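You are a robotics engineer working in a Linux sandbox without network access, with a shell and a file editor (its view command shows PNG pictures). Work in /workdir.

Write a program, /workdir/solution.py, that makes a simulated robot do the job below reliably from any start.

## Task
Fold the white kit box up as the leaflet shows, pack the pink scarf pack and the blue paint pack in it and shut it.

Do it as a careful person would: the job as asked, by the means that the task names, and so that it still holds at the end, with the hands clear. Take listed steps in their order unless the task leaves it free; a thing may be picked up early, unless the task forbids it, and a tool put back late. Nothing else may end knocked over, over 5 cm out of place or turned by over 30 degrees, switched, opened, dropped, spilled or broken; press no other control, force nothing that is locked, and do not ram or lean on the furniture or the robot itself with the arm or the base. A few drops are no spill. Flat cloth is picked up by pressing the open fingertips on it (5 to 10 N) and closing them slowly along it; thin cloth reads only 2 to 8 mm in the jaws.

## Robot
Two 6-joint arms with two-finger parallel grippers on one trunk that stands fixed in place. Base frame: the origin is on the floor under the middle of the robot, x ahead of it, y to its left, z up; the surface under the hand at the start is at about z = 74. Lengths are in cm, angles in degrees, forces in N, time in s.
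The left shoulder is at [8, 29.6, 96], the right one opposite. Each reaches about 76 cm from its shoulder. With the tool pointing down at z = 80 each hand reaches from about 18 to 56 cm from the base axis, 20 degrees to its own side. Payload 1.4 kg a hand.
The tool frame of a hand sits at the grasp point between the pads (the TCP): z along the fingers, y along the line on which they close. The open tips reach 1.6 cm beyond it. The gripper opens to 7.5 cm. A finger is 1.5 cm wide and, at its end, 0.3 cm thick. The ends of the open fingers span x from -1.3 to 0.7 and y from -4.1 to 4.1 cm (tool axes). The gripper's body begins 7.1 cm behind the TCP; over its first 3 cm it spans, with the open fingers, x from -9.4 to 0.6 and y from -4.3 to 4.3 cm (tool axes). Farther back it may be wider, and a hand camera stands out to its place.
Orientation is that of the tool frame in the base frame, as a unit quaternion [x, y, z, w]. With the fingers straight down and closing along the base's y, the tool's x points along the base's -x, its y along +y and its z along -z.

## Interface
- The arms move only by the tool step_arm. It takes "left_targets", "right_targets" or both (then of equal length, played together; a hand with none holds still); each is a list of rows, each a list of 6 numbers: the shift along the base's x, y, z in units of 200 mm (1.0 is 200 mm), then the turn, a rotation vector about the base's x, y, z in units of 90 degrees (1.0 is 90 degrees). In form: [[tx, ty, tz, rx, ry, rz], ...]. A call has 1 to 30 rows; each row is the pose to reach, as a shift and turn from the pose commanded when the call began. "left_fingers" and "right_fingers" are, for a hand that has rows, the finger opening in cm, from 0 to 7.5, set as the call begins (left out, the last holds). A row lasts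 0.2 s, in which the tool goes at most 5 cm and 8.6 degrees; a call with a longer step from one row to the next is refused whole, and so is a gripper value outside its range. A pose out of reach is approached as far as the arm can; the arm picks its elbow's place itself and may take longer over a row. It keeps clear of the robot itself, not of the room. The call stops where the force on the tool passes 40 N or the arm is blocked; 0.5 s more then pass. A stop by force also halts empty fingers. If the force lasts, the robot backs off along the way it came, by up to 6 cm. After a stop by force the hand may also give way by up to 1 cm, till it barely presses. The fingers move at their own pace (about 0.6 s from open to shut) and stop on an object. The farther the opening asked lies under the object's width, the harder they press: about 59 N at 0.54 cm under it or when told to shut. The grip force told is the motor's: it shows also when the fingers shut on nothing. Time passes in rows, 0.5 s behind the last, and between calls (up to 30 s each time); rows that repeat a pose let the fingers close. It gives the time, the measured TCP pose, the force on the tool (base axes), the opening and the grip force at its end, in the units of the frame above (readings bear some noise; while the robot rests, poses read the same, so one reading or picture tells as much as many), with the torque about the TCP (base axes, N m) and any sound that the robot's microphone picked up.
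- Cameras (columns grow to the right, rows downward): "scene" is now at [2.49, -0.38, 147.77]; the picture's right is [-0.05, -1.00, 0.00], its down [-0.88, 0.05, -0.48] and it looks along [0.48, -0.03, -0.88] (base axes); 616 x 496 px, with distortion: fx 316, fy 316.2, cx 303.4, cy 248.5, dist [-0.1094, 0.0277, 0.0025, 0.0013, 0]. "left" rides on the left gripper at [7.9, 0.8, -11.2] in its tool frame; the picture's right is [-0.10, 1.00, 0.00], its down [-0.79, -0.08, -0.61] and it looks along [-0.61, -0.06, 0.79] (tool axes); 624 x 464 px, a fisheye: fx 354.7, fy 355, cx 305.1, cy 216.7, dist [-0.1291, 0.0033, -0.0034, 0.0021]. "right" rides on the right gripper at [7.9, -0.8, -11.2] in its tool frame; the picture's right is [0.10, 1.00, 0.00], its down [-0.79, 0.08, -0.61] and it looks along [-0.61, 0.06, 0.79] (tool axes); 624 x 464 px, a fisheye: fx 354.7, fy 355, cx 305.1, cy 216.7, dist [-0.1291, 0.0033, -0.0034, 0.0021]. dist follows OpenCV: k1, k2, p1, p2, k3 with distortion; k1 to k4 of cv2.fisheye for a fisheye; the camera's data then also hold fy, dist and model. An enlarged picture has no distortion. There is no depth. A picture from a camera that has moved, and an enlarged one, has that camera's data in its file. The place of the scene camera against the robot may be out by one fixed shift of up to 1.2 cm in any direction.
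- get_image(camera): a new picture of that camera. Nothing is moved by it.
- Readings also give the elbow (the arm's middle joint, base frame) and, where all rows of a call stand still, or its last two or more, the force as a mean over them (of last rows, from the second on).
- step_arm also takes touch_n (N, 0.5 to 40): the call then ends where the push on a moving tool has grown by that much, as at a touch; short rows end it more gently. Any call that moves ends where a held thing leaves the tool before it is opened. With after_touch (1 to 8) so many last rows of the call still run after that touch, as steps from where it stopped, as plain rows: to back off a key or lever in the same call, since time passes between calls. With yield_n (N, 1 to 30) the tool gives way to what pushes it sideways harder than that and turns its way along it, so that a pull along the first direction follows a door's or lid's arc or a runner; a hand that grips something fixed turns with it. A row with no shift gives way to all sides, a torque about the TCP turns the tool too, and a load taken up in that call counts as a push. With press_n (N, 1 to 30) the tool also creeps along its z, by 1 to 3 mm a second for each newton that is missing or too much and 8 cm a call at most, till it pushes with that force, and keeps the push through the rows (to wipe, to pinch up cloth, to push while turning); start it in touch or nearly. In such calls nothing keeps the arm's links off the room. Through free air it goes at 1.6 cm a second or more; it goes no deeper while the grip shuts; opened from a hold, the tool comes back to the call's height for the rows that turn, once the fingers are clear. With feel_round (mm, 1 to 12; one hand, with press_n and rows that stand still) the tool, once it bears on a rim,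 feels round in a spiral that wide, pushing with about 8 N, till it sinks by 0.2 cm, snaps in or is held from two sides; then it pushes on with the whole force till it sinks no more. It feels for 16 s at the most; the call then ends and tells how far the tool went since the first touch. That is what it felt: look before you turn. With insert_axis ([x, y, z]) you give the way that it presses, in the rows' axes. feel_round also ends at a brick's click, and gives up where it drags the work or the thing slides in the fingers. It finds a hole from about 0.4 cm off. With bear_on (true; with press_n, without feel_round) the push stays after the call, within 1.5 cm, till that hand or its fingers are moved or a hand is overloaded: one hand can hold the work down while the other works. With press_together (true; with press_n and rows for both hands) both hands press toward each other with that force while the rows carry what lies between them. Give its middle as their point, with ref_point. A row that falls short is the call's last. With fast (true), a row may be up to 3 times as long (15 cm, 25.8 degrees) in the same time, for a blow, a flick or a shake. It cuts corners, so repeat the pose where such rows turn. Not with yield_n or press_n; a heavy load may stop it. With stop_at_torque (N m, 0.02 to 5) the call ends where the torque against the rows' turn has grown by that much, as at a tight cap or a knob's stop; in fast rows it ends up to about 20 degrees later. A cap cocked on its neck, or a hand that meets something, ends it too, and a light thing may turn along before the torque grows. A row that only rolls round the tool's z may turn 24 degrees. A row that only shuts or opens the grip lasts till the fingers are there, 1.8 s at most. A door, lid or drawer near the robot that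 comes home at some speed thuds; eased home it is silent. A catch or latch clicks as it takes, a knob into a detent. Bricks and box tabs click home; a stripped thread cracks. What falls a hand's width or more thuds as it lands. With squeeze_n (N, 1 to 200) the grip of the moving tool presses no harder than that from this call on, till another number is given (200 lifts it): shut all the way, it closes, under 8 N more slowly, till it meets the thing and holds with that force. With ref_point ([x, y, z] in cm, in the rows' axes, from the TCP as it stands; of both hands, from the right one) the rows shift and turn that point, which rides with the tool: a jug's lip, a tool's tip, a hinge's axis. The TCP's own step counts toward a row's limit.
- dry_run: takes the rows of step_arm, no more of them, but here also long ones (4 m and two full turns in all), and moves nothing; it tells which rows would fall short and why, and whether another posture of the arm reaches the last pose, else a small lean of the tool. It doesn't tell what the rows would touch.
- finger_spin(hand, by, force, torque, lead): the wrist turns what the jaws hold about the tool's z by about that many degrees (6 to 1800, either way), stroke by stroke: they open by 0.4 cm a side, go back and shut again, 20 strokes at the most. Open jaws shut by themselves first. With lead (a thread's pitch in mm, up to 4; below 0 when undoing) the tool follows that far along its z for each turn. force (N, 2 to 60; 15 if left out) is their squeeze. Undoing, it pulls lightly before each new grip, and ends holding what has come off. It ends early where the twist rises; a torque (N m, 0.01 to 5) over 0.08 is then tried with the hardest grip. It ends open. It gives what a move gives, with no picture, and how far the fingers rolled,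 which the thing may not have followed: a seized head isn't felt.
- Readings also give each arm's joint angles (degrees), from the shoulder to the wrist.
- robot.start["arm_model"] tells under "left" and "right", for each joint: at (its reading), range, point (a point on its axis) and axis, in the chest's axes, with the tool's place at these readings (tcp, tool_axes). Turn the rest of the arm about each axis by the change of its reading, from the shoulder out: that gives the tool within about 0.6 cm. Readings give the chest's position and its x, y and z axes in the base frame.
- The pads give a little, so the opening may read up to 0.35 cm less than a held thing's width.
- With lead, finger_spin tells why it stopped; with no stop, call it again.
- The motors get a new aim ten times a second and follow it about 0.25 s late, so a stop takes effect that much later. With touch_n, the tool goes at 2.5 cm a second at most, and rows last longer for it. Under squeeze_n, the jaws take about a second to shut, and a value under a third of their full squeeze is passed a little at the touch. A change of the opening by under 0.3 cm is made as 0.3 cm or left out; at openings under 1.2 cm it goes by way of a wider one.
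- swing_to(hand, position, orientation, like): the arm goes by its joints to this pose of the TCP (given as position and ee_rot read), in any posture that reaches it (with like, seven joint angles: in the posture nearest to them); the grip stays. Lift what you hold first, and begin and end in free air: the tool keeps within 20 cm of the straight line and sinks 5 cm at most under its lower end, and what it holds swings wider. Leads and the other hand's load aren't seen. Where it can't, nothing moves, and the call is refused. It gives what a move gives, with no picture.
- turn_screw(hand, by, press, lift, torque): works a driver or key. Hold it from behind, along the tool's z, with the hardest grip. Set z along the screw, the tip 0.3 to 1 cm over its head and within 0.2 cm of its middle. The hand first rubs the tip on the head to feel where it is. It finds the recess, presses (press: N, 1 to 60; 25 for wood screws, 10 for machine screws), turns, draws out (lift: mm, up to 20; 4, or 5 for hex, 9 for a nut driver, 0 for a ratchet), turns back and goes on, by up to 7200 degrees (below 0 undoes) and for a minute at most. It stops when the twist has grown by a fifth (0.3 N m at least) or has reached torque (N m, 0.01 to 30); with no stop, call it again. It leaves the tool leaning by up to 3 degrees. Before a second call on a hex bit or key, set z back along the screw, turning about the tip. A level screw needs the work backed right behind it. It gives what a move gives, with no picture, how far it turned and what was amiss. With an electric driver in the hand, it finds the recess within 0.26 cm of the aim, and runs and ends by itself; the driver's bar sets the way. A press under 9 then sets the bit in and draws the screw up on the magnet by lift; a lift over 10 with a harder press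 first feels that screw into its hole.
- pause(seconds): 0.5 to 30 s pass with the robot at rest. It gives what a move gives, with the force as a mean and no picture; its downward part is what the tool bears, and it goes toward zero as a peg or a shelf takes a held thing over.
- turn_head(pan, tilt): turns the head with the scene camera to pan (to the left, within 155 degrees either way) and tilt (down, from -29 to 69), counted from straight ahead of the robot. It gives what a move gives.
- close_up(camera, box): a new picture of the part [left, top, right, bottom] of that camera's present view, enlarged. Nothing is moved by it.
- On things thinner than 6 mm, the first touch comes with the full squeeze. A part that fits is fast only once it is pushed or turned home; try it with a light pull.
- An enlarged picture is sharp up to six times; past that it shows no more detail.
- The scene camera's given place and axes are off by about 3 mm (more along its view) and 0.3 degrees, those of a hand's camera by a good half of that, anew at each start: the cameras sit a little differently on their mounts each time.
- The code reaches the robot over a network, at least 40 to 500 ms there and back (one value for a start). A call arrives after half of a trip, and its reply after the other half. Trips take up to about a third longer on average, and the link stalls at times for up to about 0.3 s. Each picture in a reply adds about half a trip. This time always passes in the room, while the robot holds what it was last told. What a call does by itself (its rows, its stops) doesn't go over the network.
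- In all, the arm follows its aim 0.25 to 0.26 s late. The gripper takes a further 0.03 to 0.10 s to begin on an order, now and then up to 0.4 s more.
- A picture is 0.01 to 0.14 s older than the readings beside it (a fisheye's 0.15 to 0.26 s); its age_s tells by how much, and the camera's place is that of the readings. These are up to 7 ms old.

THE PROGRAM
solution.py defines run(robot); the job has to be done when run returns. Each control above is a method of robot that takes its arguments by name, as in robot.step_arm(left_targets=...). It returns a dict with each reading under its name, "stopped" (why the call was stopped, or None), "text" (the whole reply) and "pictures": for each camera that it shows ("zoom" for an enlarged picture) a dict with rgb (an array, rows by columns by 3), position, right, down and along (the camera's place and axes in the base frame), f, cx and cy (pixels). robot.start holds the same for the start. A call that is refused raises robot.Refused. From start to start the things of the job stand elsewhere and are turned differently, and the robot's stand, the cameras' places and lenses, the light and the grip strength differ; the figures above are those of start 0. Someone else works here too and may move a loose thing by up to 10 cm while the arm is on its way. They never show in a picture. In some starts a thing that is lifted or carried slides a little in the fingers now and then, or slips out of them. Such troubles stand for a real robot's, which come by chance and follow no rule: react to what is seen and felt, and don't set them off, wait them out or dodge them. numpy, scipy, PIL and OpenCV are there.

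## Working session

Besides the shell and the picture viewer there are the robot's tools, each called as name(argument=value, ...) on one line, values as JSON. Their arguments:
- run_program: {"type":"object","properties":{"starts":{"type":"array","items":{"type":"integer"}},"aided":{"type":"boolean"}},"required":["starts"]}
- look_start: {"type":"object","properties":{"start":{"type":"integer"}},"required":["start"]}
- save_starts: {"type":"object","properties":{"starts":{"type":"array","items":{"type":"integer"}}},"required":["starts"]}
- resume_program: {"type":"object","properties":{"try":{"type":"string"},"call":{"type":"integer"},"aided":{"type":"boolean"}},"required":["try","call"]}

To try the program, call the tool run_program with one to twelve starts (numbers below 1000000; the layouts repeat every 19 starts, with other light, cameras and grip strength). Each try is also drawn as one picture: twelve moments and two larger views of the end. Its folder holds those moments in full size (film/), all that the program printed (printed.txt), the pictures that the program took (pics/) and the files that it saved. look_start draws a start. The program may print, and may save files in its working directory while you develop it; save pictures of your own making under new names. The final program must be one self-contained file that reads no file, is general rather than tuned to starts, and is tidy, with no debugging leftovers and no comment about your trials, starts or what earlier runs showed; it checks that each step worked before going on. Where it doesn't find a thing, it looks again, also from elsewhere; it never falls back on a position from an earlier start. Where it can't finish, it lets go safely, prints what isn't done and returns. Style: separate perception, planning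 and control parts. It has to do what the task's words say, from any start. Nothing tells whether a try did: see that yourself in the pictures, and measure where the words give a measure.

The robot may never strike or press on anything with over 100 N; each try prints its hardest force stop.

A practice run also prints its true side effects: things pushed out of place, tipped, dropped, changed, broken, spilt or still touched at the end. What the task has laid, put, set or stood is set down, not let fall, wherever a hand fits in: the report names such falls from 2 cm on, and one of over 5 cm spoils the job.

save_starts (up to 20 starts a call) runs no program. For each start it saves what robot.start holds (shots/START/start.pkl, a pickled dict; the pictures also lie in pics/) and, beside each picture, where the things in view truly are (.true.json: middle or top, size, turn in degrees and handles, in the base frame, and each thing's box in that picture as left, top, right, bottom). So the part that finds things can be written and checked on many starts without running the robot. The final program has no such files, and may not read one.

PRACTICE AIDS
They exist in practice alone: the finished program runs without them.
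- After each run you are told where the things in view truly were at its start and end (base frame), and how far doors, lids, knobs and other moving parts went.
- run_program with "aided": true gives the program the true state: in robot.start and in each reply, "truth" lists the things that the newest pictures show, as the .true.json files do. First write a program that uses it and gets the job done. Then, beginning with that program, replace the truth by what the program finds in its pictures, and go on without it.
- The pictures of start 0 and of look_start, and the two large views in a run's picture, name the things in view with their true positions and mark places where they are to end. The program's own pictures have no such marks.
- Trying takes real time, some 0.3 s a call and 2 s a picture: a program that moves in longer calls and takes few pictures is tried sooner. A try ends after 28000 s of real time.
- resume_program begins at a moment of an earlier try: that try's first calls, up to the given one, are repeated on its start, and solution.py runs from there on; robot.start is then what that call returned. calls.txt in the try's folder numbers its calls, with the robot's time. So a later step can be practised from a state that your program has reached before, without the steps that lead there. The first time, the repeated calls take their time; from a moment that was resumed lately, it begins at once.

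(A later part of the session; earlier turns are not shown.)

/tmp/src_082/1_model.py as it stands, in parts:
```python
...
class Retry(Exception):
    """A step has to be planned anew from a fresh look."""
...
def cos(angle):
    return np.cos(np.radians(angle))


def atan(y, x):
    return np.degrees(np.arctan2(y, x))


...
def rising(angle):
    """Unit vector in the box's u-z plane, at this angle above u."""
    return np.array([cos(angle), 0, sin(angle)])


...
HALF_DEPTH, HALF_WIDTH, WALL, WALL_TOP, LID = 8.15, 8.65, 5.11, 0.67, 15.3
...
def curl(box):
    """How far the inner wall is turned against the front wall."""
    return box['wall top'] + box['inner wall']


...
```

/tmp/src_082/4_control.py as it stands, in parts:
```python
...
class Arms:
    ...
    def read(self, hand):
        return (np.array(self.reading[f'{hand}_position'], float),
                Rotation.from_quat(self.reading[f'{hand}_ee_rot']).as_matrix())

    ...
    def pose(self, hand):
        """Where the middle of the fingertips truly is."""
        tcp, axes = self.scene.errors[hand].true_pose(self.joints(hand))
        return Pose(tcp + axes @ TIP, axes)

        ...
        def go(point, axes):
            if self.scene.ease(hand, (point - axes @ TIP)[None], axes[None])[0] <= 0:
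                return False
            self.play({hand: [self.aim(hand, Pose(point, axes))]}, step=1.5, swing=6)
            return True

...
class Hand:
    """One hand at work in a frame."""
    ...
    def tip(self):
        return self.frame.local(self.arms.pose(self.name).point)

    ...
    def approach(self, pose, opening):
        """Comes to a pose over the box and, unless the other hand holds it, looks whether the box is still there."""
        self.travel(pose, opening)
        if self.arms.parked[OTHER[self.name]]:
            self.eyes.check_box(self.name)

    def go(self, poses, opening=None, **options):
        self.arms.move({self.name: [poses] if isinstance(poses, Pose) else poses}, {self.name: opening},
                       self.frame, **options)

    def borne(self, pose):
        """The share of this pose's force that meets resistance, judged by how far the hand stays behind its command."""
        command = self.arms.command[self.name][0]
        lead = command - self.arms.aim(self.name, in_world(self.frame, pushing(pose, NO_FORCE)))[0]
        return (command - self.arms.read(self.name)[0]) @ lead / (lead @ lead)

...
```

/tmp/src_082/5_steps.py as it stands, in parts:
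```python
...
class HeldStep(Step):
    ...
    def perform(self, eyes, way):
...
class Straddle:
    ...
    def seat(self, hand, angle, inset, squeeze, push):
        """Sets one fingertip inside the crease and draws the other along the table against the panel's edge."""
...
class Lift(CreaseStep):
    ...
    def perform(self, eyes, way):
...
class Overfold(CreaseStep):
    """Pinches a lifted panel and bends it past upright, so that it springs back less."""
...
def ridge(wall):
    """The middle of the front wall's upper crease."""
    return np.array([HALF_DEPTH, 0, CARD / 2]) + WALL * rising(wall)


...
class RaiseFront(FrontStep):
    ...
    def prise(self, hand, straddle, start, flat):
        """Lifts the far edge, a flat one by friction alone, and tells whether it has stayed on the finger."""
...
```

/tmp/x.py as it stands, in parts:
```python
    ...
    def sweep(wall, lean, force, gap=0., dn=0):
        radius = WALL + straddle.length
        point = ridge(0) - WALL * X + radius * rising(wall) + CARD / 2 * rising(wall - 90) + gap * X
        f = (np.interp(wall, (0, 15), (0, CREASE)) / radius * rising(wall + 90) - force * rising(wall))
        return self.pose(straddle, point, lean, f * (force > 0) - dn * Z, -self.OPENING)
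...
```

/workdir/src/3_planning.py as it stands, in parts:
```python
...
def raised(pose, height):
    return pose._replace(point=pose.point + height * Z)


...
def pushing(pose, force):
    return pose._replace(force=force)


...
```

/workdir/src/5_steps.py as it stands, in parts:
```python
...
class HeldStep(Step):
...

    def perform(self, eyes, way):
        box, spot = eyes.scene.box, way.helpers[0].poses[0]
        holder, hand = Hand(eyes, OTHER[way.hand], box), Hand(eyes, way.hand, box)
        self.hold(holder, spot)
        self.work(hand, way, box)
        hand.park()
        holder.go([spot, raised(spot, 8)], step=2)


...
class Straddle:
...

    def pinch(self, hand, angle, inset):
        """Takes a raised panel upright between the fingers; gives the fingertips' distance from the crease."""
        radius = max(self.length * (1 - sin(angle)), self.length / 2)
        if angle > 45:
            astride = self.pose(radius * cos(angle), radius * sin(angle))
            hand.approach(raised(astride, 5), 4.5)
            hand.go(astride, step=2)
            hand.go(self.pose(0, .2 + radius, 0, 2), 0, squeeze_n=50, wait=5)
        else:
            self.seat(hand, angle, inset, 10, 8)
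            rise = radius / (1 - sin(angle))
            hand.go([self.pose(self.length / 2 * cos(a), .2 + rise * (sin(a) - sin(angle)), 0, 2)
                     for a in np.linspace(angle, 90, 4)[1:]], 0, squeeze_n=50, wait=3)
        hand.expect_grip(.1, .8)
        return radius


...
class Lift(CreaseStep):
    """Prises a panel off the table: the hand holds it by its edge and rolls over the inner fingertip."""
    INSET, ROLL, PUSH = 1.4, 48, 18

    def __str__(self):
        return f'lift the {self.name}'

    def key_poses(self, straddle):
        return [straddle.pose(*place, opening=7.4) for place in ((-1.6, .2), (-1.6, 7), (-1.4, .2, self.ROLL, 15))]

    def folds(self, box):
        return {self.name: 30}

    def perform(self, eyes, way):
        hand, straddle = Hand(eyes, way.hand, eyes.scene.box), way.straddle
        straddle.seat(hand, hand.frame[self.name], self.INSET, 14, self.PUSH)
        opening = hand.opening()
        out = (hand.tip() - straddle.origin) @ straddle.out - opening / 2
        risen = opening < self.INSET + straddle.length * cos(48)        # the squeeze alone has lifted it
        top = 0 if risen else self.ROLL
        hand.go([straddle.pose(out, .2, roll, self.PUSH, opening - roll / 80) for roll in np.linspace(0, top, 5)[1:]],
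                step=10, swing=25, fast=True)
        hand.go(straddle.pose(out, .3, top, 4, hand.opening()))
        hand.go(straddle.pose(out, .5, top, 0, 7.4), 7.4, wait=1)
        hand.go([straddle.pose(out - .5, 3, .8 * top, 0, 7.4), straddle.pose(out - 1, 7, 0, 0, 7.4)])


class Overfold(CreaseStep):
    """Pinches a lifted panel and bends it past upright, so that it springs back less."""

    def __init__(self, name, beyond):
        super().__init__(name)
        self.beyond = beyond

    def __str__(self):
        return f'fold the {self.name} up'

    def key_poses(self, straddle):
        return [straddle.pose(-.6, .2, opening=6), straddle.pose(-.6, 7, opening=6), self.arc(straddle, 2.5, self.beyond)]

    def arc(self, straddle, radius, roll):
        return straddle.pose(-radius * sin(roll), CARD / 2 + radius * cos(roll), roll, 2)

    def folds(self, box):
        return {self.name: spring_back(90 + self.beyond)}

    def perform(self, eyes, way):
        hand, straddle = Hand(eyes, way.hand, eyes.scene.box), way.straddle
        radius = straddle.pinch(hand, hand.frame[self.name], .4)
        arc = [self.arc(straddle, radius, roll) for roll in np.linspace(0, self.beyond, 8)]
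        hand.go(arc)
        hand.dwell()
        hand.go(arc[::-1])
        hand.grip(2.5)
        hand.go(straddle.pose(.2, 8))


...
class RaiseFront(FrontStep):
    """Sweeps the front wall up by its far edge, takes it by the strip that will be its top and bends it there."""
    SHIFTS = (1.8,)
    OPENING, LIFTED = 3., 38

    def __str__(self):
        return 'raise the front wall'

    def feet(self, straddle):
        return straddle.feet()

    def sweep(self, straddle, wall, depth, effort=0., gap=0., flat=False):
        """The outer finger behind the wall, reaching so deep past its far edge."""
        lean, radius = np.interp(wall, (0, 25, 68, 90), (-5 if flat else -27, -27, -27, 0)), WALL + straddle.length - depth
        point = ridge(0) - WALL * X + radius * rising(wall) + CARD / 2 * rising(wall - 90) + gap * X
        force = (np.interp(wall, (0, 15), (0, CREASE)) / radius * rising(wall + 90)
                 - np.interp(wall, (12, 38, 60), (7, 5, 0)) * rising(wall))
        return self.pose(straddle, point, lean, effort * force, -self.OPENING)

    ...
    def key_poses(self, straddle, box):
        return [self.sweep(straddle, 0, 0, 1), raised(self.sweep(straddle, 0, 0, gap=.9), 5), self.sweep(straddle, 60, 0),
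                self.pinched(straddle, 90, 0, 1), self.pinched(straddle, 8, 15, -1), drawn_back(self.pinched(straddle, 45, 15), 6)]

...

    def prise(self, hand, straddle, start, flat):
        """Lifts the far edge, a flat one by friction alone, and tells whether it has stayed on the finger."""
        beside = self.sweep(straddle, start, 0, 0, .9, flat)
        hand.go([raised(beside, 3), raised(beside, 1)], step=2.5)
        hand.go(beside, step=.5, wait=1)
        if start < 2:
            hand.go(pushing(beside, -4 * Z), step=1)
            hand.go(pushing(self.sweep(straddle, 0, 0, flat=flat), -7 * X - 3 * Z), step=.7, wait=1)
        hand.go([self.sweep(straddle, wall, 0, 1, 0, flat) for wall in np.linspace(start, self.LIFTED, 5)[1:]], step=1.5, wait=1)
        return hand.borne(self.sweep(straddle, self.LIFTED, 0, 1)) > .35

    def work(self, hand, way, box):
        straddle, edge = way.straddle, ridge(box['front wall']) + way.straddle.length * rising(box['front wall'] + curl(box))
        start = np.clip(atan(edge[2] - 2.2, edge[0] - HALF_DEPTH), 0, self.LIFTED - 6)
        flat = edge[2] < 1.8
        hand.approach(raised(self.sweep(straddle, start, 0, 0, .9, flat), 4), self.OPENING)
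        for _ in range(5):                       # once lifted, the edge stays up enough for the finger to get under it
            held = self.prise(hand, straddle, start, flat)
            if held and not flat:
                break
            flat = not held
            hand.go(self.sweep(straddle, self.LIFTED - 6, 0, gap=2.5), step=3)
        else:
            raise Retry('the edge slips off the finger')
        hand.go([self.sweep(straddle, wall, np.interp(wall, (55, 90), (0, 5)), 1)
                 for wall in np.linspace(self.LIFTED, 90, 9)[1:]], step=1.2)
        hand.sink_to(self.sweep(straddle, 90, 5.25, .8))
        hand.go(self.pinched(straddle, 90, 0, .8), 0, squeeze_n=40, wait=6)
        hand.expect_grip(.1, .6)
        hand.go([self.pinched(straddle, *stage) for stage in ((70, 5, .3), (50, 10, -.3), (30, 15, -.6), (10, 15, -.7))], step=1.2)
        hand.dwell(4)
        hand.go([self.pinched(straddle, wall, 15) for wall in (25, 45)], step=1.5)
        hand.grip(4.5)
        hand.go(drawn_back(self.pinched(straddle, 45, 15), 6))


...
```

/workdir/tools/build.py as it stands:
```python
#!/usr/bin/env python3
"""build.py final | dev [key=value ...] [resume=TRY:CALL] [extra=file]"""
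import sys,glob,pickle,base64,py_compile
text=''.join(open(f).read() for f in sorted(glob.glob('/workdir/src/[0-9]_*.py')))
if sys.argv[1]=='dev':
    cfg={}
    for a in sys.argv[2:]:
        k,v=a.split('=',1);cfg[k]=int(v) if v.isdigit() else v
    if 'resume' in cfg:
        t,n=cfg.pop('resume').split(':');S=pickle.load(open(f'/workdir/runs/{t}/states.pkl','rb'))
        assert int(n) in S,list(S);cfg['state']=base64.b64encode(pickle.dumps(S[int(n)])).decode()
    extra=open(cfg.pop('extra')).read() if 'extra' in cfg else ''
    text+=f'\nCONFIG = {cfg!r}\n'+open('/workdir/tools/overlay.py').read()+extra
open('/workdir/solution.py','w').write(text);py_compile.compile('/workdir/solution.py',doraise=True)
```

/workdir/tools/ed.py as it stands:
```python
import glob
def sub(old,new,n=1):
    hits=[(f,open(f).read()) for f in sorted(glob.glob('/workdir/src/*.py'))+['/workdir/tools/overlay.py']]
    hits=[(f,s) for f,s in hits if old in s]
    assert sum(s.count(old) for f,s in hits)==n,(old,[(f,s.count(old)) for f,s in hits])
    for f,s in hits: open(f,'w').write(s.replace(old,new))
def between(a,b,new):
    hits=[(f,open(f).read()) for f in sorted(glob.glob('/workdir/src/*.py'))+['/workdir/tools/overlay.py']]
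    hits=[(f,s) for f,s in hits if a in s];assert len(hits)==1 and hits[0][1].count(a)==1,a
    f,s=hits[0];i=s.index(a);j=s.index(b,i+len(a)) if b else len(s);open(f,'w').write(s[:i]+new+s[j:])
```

```bash
cd /workdir; cat > /tmp/e.py <<'E'
exec(open('/workdir/tools/ed.py').read())
between("""    def perform(self, eyes, way):
        hand, straddle = Hand(eyes, way.hand, eyes.scene.box), way.straddle
        straddle.seat(hand, hand.frame""","class Overfold(","""    def perform(self, eyes, way):
        box = eyes.scene.box
        way.straddle.prise(Hand(eyes, way.hand, box), box[self.name], self.INSET, self.ROLL)


""")
sub("INSET, ROLL, PUSH = 1.4, 48, 18","INSET, ROLL = 1.4, 48")
sub('"""Prises a panel off the table: the hand holds it by its edge and rolls over the inner fingertip."""','"""Prises a panel off the table, so that a finger gets under it."""')
sub('''    def pinch(self, hand, angle, inset):''','''    def prise(self, hand, angle, inset, top, push=18):
        """Holds the panel by its edge and rolls over the inner fingertip; even if the edge slips off, some bend stays."""
        self.seat(hand, angle, inset, 14, push)
        opening = hand.opening()
        out = (hand.tip() - self.origin) @ self.out - opening / 2
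        if opening < inset + self.length * cos(top):               # the squeeze alone has lifted it
            top = 0
        hand.go([self.pose(out, .2, roll, push, opening - roll / 80) for roll in np.linspace(0, top, 5)[1:]],
                step=10, swing=25, fast=True)
        hand.go(self.pose(out, .3, top, 4, hand.opening()))
        hand.go(self.pose(out, .5, top, 0, 7.4), 7.4, wait=1)
        hand.go([self.pose(out - .5 + .1 * top * cos(top) / 4, 3, .8 * top, 0, 7.4), self.pose(out, 7, 0, 0, 7.4)])

    def pinch(self, hand, angle, inset):''')
sub("self.pose(out - .5 + .1 * top * cos(top) / 4, 3, .8 * top, 0, 7.4), self.pose(out, 7, 0, 0, 7.4)]","self.pose(out - .5, 3, .8 * top, 0, 7.4), self.pose(out - 1, 7, 0, 0, 7.4)]")
sub("""    OPENING, LIFTED = 3., 38
""","""    OPENING, LIFTED, INSET, ROLL = 3., 38, .95, 36
""")
sub("""effort=0., gap=0., flat=False):""","""effort=0., gap=0.):""")
sub("""np.interp(wall, (0, 25, 68, 90), (-5 if flat else -27, -27, -27, 0))""","""np.interp(wall, (68, 90), (-27, 0))""")
sub("""        return [self.sweep(straddle, 0, 0, 1), raised(self.sweep(straddle, 0, 0, gap=.9), 5), self.sweep(straddle, 60, 0),
""","""        return [straddle.pose(-self.INSET, 7, opening=7.4), straddle.pose(-self.INSET, .2, self.ROLL, 15, 7.4),
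                self.sweep(straddle, 0, 0, 1), raised(self.sweep(straddle, 0, 0, gap=.9), 5), self.sweep(straddle, 60, 0),
""")
between("    def prise(self, hand, straddle, start, flat):","        hand.go([self.sweep(straddle, wall, np.interp(wall, (55, 90)",'''    def scoop(self, hand, straddle, start):
        """Gets the outer finger under the far edge, lifts that and tells whether it has stayed on the finger."""
        beside = self.sweep(straddle, start, 0, 0, .9)
        hand.approach(raised(beside, 4), self.OPENING)
        hand.go(raised(beside, 1), step=2.5)
        hand.go(beside, step=.5, wait=1)
        if start < 2:
            hand.go(pushing(beside, -4 * Z), step=1)
            hand.go(pushing(self.sweep(straddle, 0, 0), -7 * X - 3 * Z), step=.7, wait=1)
        hand.go([self.sweep(straddle, wall, 0, 1) for wall in np.linspace(start, self.LIFTED, 5)[1:]], step=1.5, wait=1)
        return hand.borne(self.sweep(straddle, self.LIFTED, 0, 1)) > .35

    def work(self, hand, way, box):
        straddle, edge = way.straddle, ridge(box['front wall']) + way.straddle.length * rising(box['front wall'] + curl(box))
        start = np.clip(atan(edge[2] - 2.2, edge[0] - HALF_DEPTH), 0, self.LIFTED - 6)
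        for attempt in range(4):
            if edge[2] < 1.8 or attempt:
                straddle.prise(hand, 0, self.INSET, self.ROLL)
            if self.scoop(hand, straddle, 0 if attempt else start):
                break
            hand.go(self.sweep(straddle, self.LIFTED, 0, gap=2.5), step=3)
        else:
            raise Retry('the edge slips off the finger')
''')
E
python3 /tmp/e.py; python3 tools/build.py dev resume=083_start1:349 tail=10 stop=pack
```

```text
(no output)
```

resume_program(try="083_start1", call=349, aided=true)

```text
start 1: the program ran to its end; ended at 736 s after 45 calls; force stops 0; side effects: kit box is still touched; kit box inner is still touched; picture: runs/087_start1/film.png
truly, at the start (base frame, cm): white kit box middle [34.0, -1.7, 74.1], turned 152.0 degrees; pink scarf pack middle [58.5, 13.2, 75.0], turned 55.0 degrees; white kit box inside top [34.0, -1.9, 74.3], turned 152.0 degrees; blue paint pack middle [66.4, -2.8, 74.9], turned -13.0 degrees; white kit box back wall middle [29.0, -11.2, 74.1], turned to -0.0 degrees (shut 90.0, open 0.0); white kit box left back ear middle [38.9, -16.4, 74.1], turned to 0.0 degrees (shut 90.0, open 0.0); white kit box lid middle [24.1, -20.1, 74.1], turned to 0.0 degrees (shut 90.0, open 0.0); white kit box left lid wing middle [32.9, -25.2, 74.1], turned to 0.0 degrees (shut 90.0, open 0.0); white kit box right back ear middle [19.1, -5.8, 74.1], turned to 0.0 degrees (shut 90.0, open 0.0); white kit box left side middle [43.9, -7.0, 74.1], turned to 0.0 degrees (shut 90.0, open 0.0); white kit box right lid wing middle [15.0, -15.6, 74.1], turned to 0.0 degrees (shut 90.0, open 0.0); kit box leaflet middle [51.0, -28.3, 87.3], turned -131.0 degrees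; white kit box right side middle [24.2, 3.6, 74.1], turned to 0.0 degrees (shut 90.0, open 0.0); white kit box lid flap middle [19.5, -28.7, 74.1], turned to 0.0 degrees (shut 90.0, open 0.0); white kit box front wall middle [39.1, 7.7, 74.1], turned to -0.0 degrees (shut 90.0, open 0.0); white kit box left front ear middle [49.0, 2.5, 74.1], turned to -0.0 degrees (shut 90.0, open 0.0)
truly, at the end (base frame, cm): white kit box middle [36.1, 4.1, 74.1], turned 158.0 degrees; pink scarf pack middle [58.5, 13.2, 75.0], turned 55.0 degrees; white kit box inside top [36.1, 4.0, 74.3], turned 158.0 degrees; blue paint pack middle [66.4, -2.8, 74.9], turned -13.0 degrees; white kit box wall top middle [39.1, 11.3, 79.2], turned to 97.7 degrees (shut 90.0, open 0.0); white kit box inner wall middle [38.1, 8.9, 78.1], turned to 15.7 degrees (shut 90.0, open 0.0); white kit box front wall middle [39.2, 11.6, 76.7], turned to 90.6 degrees (shut 90.0, open 0.0); white kit box right front ear middle [33.8, 13.5, 76.7], turned to 91.4 degrees (shut 90.0, open 0.0); white kit box left side middle [44.1, 0.8, 76.7], turned to 90.3 degrees (shut 90.0, open 0.0); white kit box left front ear middle [44.4, 9.1, 76.7], turned to 92.1 degrees (shut 90.0, open 0.0); white kit box left back ear middle [38.4, -5.5, 76.7], turned to 86.0 degrees (shut 90.0, open 0.0); white kit box right side middle [28.1, 7.4, 76.7], turned to 90.2 degrees (shut 90.0, open 0.0); white kit box back wall middle [32.0, -5.8, 74.1], turned to 0.0 degrees (shut 90.0, open 0.0); white kit box right back ear middle [27.8, -1.0, 76.7], turned to 88.4 degrees (shut 90.0, open 0.0); white kit box lid middle [28.1, -15.2, 74.1], turned to -0.0 degrees (shut 90.0, open 0.0); white kit box left lid wing middle [37.4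, -19.4, 74.2], turned to 0.3 degrees (shut 90.0, open 0.0)
truly, parts that move: white kit box back wall turns from 90 (shut) to 0 (open) degrees: -0 at the start, -0.6 to 0.1 on the way, 0 at the end; white kit box left back ear turns from 90 (shut) to 0 (open) degrees: 0 at the start, 0 to 86.2 on the way, 86 at the end; white kit box lid turns from 90 (shut) to 0 (open) degrees: 0 at the start, -0.1 to 0.4 on the way, -0 at the end; white kit box left lid wing turns from 90 (shut) to 0 (open) degrees: 0 at the start, 0 to 0.3 on the way, 0.3 at the end; white kit box right back ear turns from 90 (shut) to 0 (open) degrees: 0 at the start, 0 to 88.6 on the way, 88.4 at the end; white kit box left side turns from 90 (shut) to 0 (open) degrees: 0 at the start, 0 to 91.9 on the way, 90.3 at the end; white kit box right lid wing turns from 90 (shut) to 0 (open) degrees: 0 at the start, 0 to 0.7 on the way, 0.6 at the end; white kit box right side turns from 90 (shut) to 0 (open) degrees: 0 at the start, 0 to 90.2 on the way, 90.2 at the end

  File "s
```

```bash
cd /workdir; python3 tools/lg.py 087; python3 tools/lg.py 087 t 350 | cut -c1-120 | head -32
```

```text
== 087_start1
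=> @(36 4 67) RS=87 RFE=88 RBE=89 LS=83 LFE=88 LBE=86
350 raise front wall L e13 c0 f1 p0 | hold (-4 -2) e30 c14 => FW=46 WT=42 LS=87
387 roll front wall over L e23 c0 f1 p0 | hold (0 -2) e30 c12
Traceback (most recent call last):
  File "solution.py", line 2691, in run
    try: _run(robot)
  File "solution.py", line 2568, in run
    job.finish()
    ~~~~~~~~~~^^
  File "solution.py", line 2560, in finish
    self.attempt(step, way)
    ~~~~~~~~~~~~^^^^^^^^^^^
  File "solution.py", line 2648, in attempt
    try: _attempt(self, step, way)
  File "solution.py", line 2528, in attempt
    step.perform(self.eyes, way)
    ~~~~~~~~~~~~^^^^^^^^^^^^^^^^
  File "solution.py", line 1611, in perform
    self.work(hand, way, box)
    ~~~~~~~~~^^^^^^^^^^^^^^^^
  File "solution.py", line 2009, in work
    self.roll(hand, straddle, box)
    ~~~~~~~~~^^^^^^^^^^^^^^^^^^^^^
  File "solution.py", line 2002, in roll
    for slope, spare in ((205, .8), (218, .6), (230, .3), (242, 0)) * (curl(box) < self.ROLLED):
TypeError: can't multiply sequence by non-int of type 'numpy.bool'
[350] 1s > raise the front wall left e13 c0 flip=1 pitch=0 at=(13.3 1.8) | hold (-4 -2) e30 c14
 [352] r (-3.8 -2.1 8.5)w0.00 F (0 1 2) box (0.7 -0.0 0.2) -0 LBE=86 LFE=88 LS=83 RBE=89 RFE=88 RS=87
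 [354] r (-3.7 -2.2 0.5)w0.00 F (-2 1 3) box (0.7 -0.0 0.1) -0 
 [355] r (-4.0 -1.9 0.1)w0.00 F (1 -1 12) box (0.7 -0.0 0.1) -0 
 [356] l (12.0 2.1 7.2)(19.3 2.1 7.2) F (0 3 -0) box (0.7 -0.0 0.1) -0 
 [357] l (12.0 1.9 1.5)(19.3 1.9 1.4) F (1 0 2) box (0.7 -0.0 0.1) -0 
 [358] l (11.9 1.8 0.3)(19.3 1.8 0.3) F (-1 -0 2) box (0.7 -0.0 0.1) -0 
 [359] l (11.8 1.9 -0.0)(19.2 1.8 -0.3) F (0 0 17) box (0.7 -0.0 0.1) -0 
 [360] l (12.0 1.8 -0.0)(18.5 1.9 -0.3) F (1 0 17) box (0.7 -0.0 0.1) -0 
 [361] l (12.1 2.7 0.5)(16.2 2.9 3.2) F (5 8 17) box (0.7 -0.0 0.1) -0 LFE=91 LS=92 RFE=90
 [362] l (12.1 2.2 0.9)(15.0 2.2 2.9) F (-1 -0 3) box (0.7 -0.1 0.1) -0 LFE=90 LS=89
 [363] l (11.9 2.1 1.0)(17.9 2.0 5.4) F (-1 0 2) box (0.7 -0.1 0.1) -0 LFE=93 RFE=93
 [364] l (10.8 2.1 6.8)(18.2 2.1 6.8) F (-0 -2 -1) box (0.7 -0.1 0.1) -0 LFE=88 LS=87 RFE=89
 [365] l (15.9 1.9 6.1)(20.6 1.9 3.7) F (1 -2 -1) box (0.7 -0.1 0.1) -0 
 [366] l (16.6 1.9 2.6)(19.5 1.9 1.2) F (3 -7 -2) box (0.7 -0.1 0.1) -0 
 [367] l (16.8 1.9 1.7)(19.4 1.9 0.3) F (-3 5 1) box (0.7 -0.1 0.1) -0 
 [368] l (16.9 1.8 1.2)(19.5 1.8 -0.1) F (1 -2 3) box (0.7 -0.1 0.1) -0 
 [369] l (15.6 2.0 1.4)(18.2 2.0 0.0) F (6 2 2) box (0.7 -0.1 0.1) -0 
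 [370] l (13.0 2.1 7.7)(15.6 2.1 6.3) F (4 -0 -1) box (0.6 -0.1 0.1) -0 FW=29 IW=10 WT=13
 [371] l (4.5 1.8 6.8)(7.5 1.8 6.7) F (4 1 5) box (0.6 -0.1 0.1) -0 FW=90 IW=4 LFE=90 WT=7
 [372] l (4.7 1.9 6.3)(7.7 1.9 6.2) F (3 0 3) box (0.6 -0.1 0.1) -0 WT=5
 [373] l (4.7 1.8 5.8)(7.7 1.8 5.7) F (3 -1 4) box (0.6 -0.1 0.1) -0 IW=2
 [374] l (4.7 1.8 5.7)(7.7 1.8 5.7) F (4 -0 5) box (0.6 -0.1 0.1) -0 
 [375] l (4.7 1.8 5.7)(7.7 1.8 5.7) F (4 -1 6) box (0.6 -0.1 0.1) -0 
 [376] l (4.8 1.9 5.1)(7.8 1.9 5.0) F (4 -0 3) box (0.6 -0.1 0.1) -0 WT=3
 [377] l (7.5 2.0 5.2)w0.23 F (2 1 -0) box (0.5 -0.0 0.1) 1 IW=-2 RFE=92 WT=0
 [378] l (12.6 2.0 2.0)w0.23 F (-1 1 7) box (0.5 -0.1 0.1) 1 FW=24 IW=5 LFE=88 RFE=89 WT=75
 [380] l (11.3 2.0 3.8)w0.23 F (-1 -6 0) box (0.5 -0.1 0.1) 1 FW=46 IW=2 WT=56
 [381] l (9.3 1.9 3.5)(13.6 1.9 4.6) F (1 -0 -1) box (0.5 -0.1 0.1) 1 WT=42
 [382] l (7.9 2.0 9.1)(12.2 2.0 10.2) F (2 6 -0) box (0.5 -0.1 0.1) 1 
 [383] l (26.5 19.3 22.5)(30.7 21.1 22.5) F (0 -1 -1) box (0.5 -0.1 0.1) 1 
 [384] r (-4.0 -2.0 8.1)w0.00 F (-1 -1 -2) box (0.5 -0.1 0.1) 1 
```

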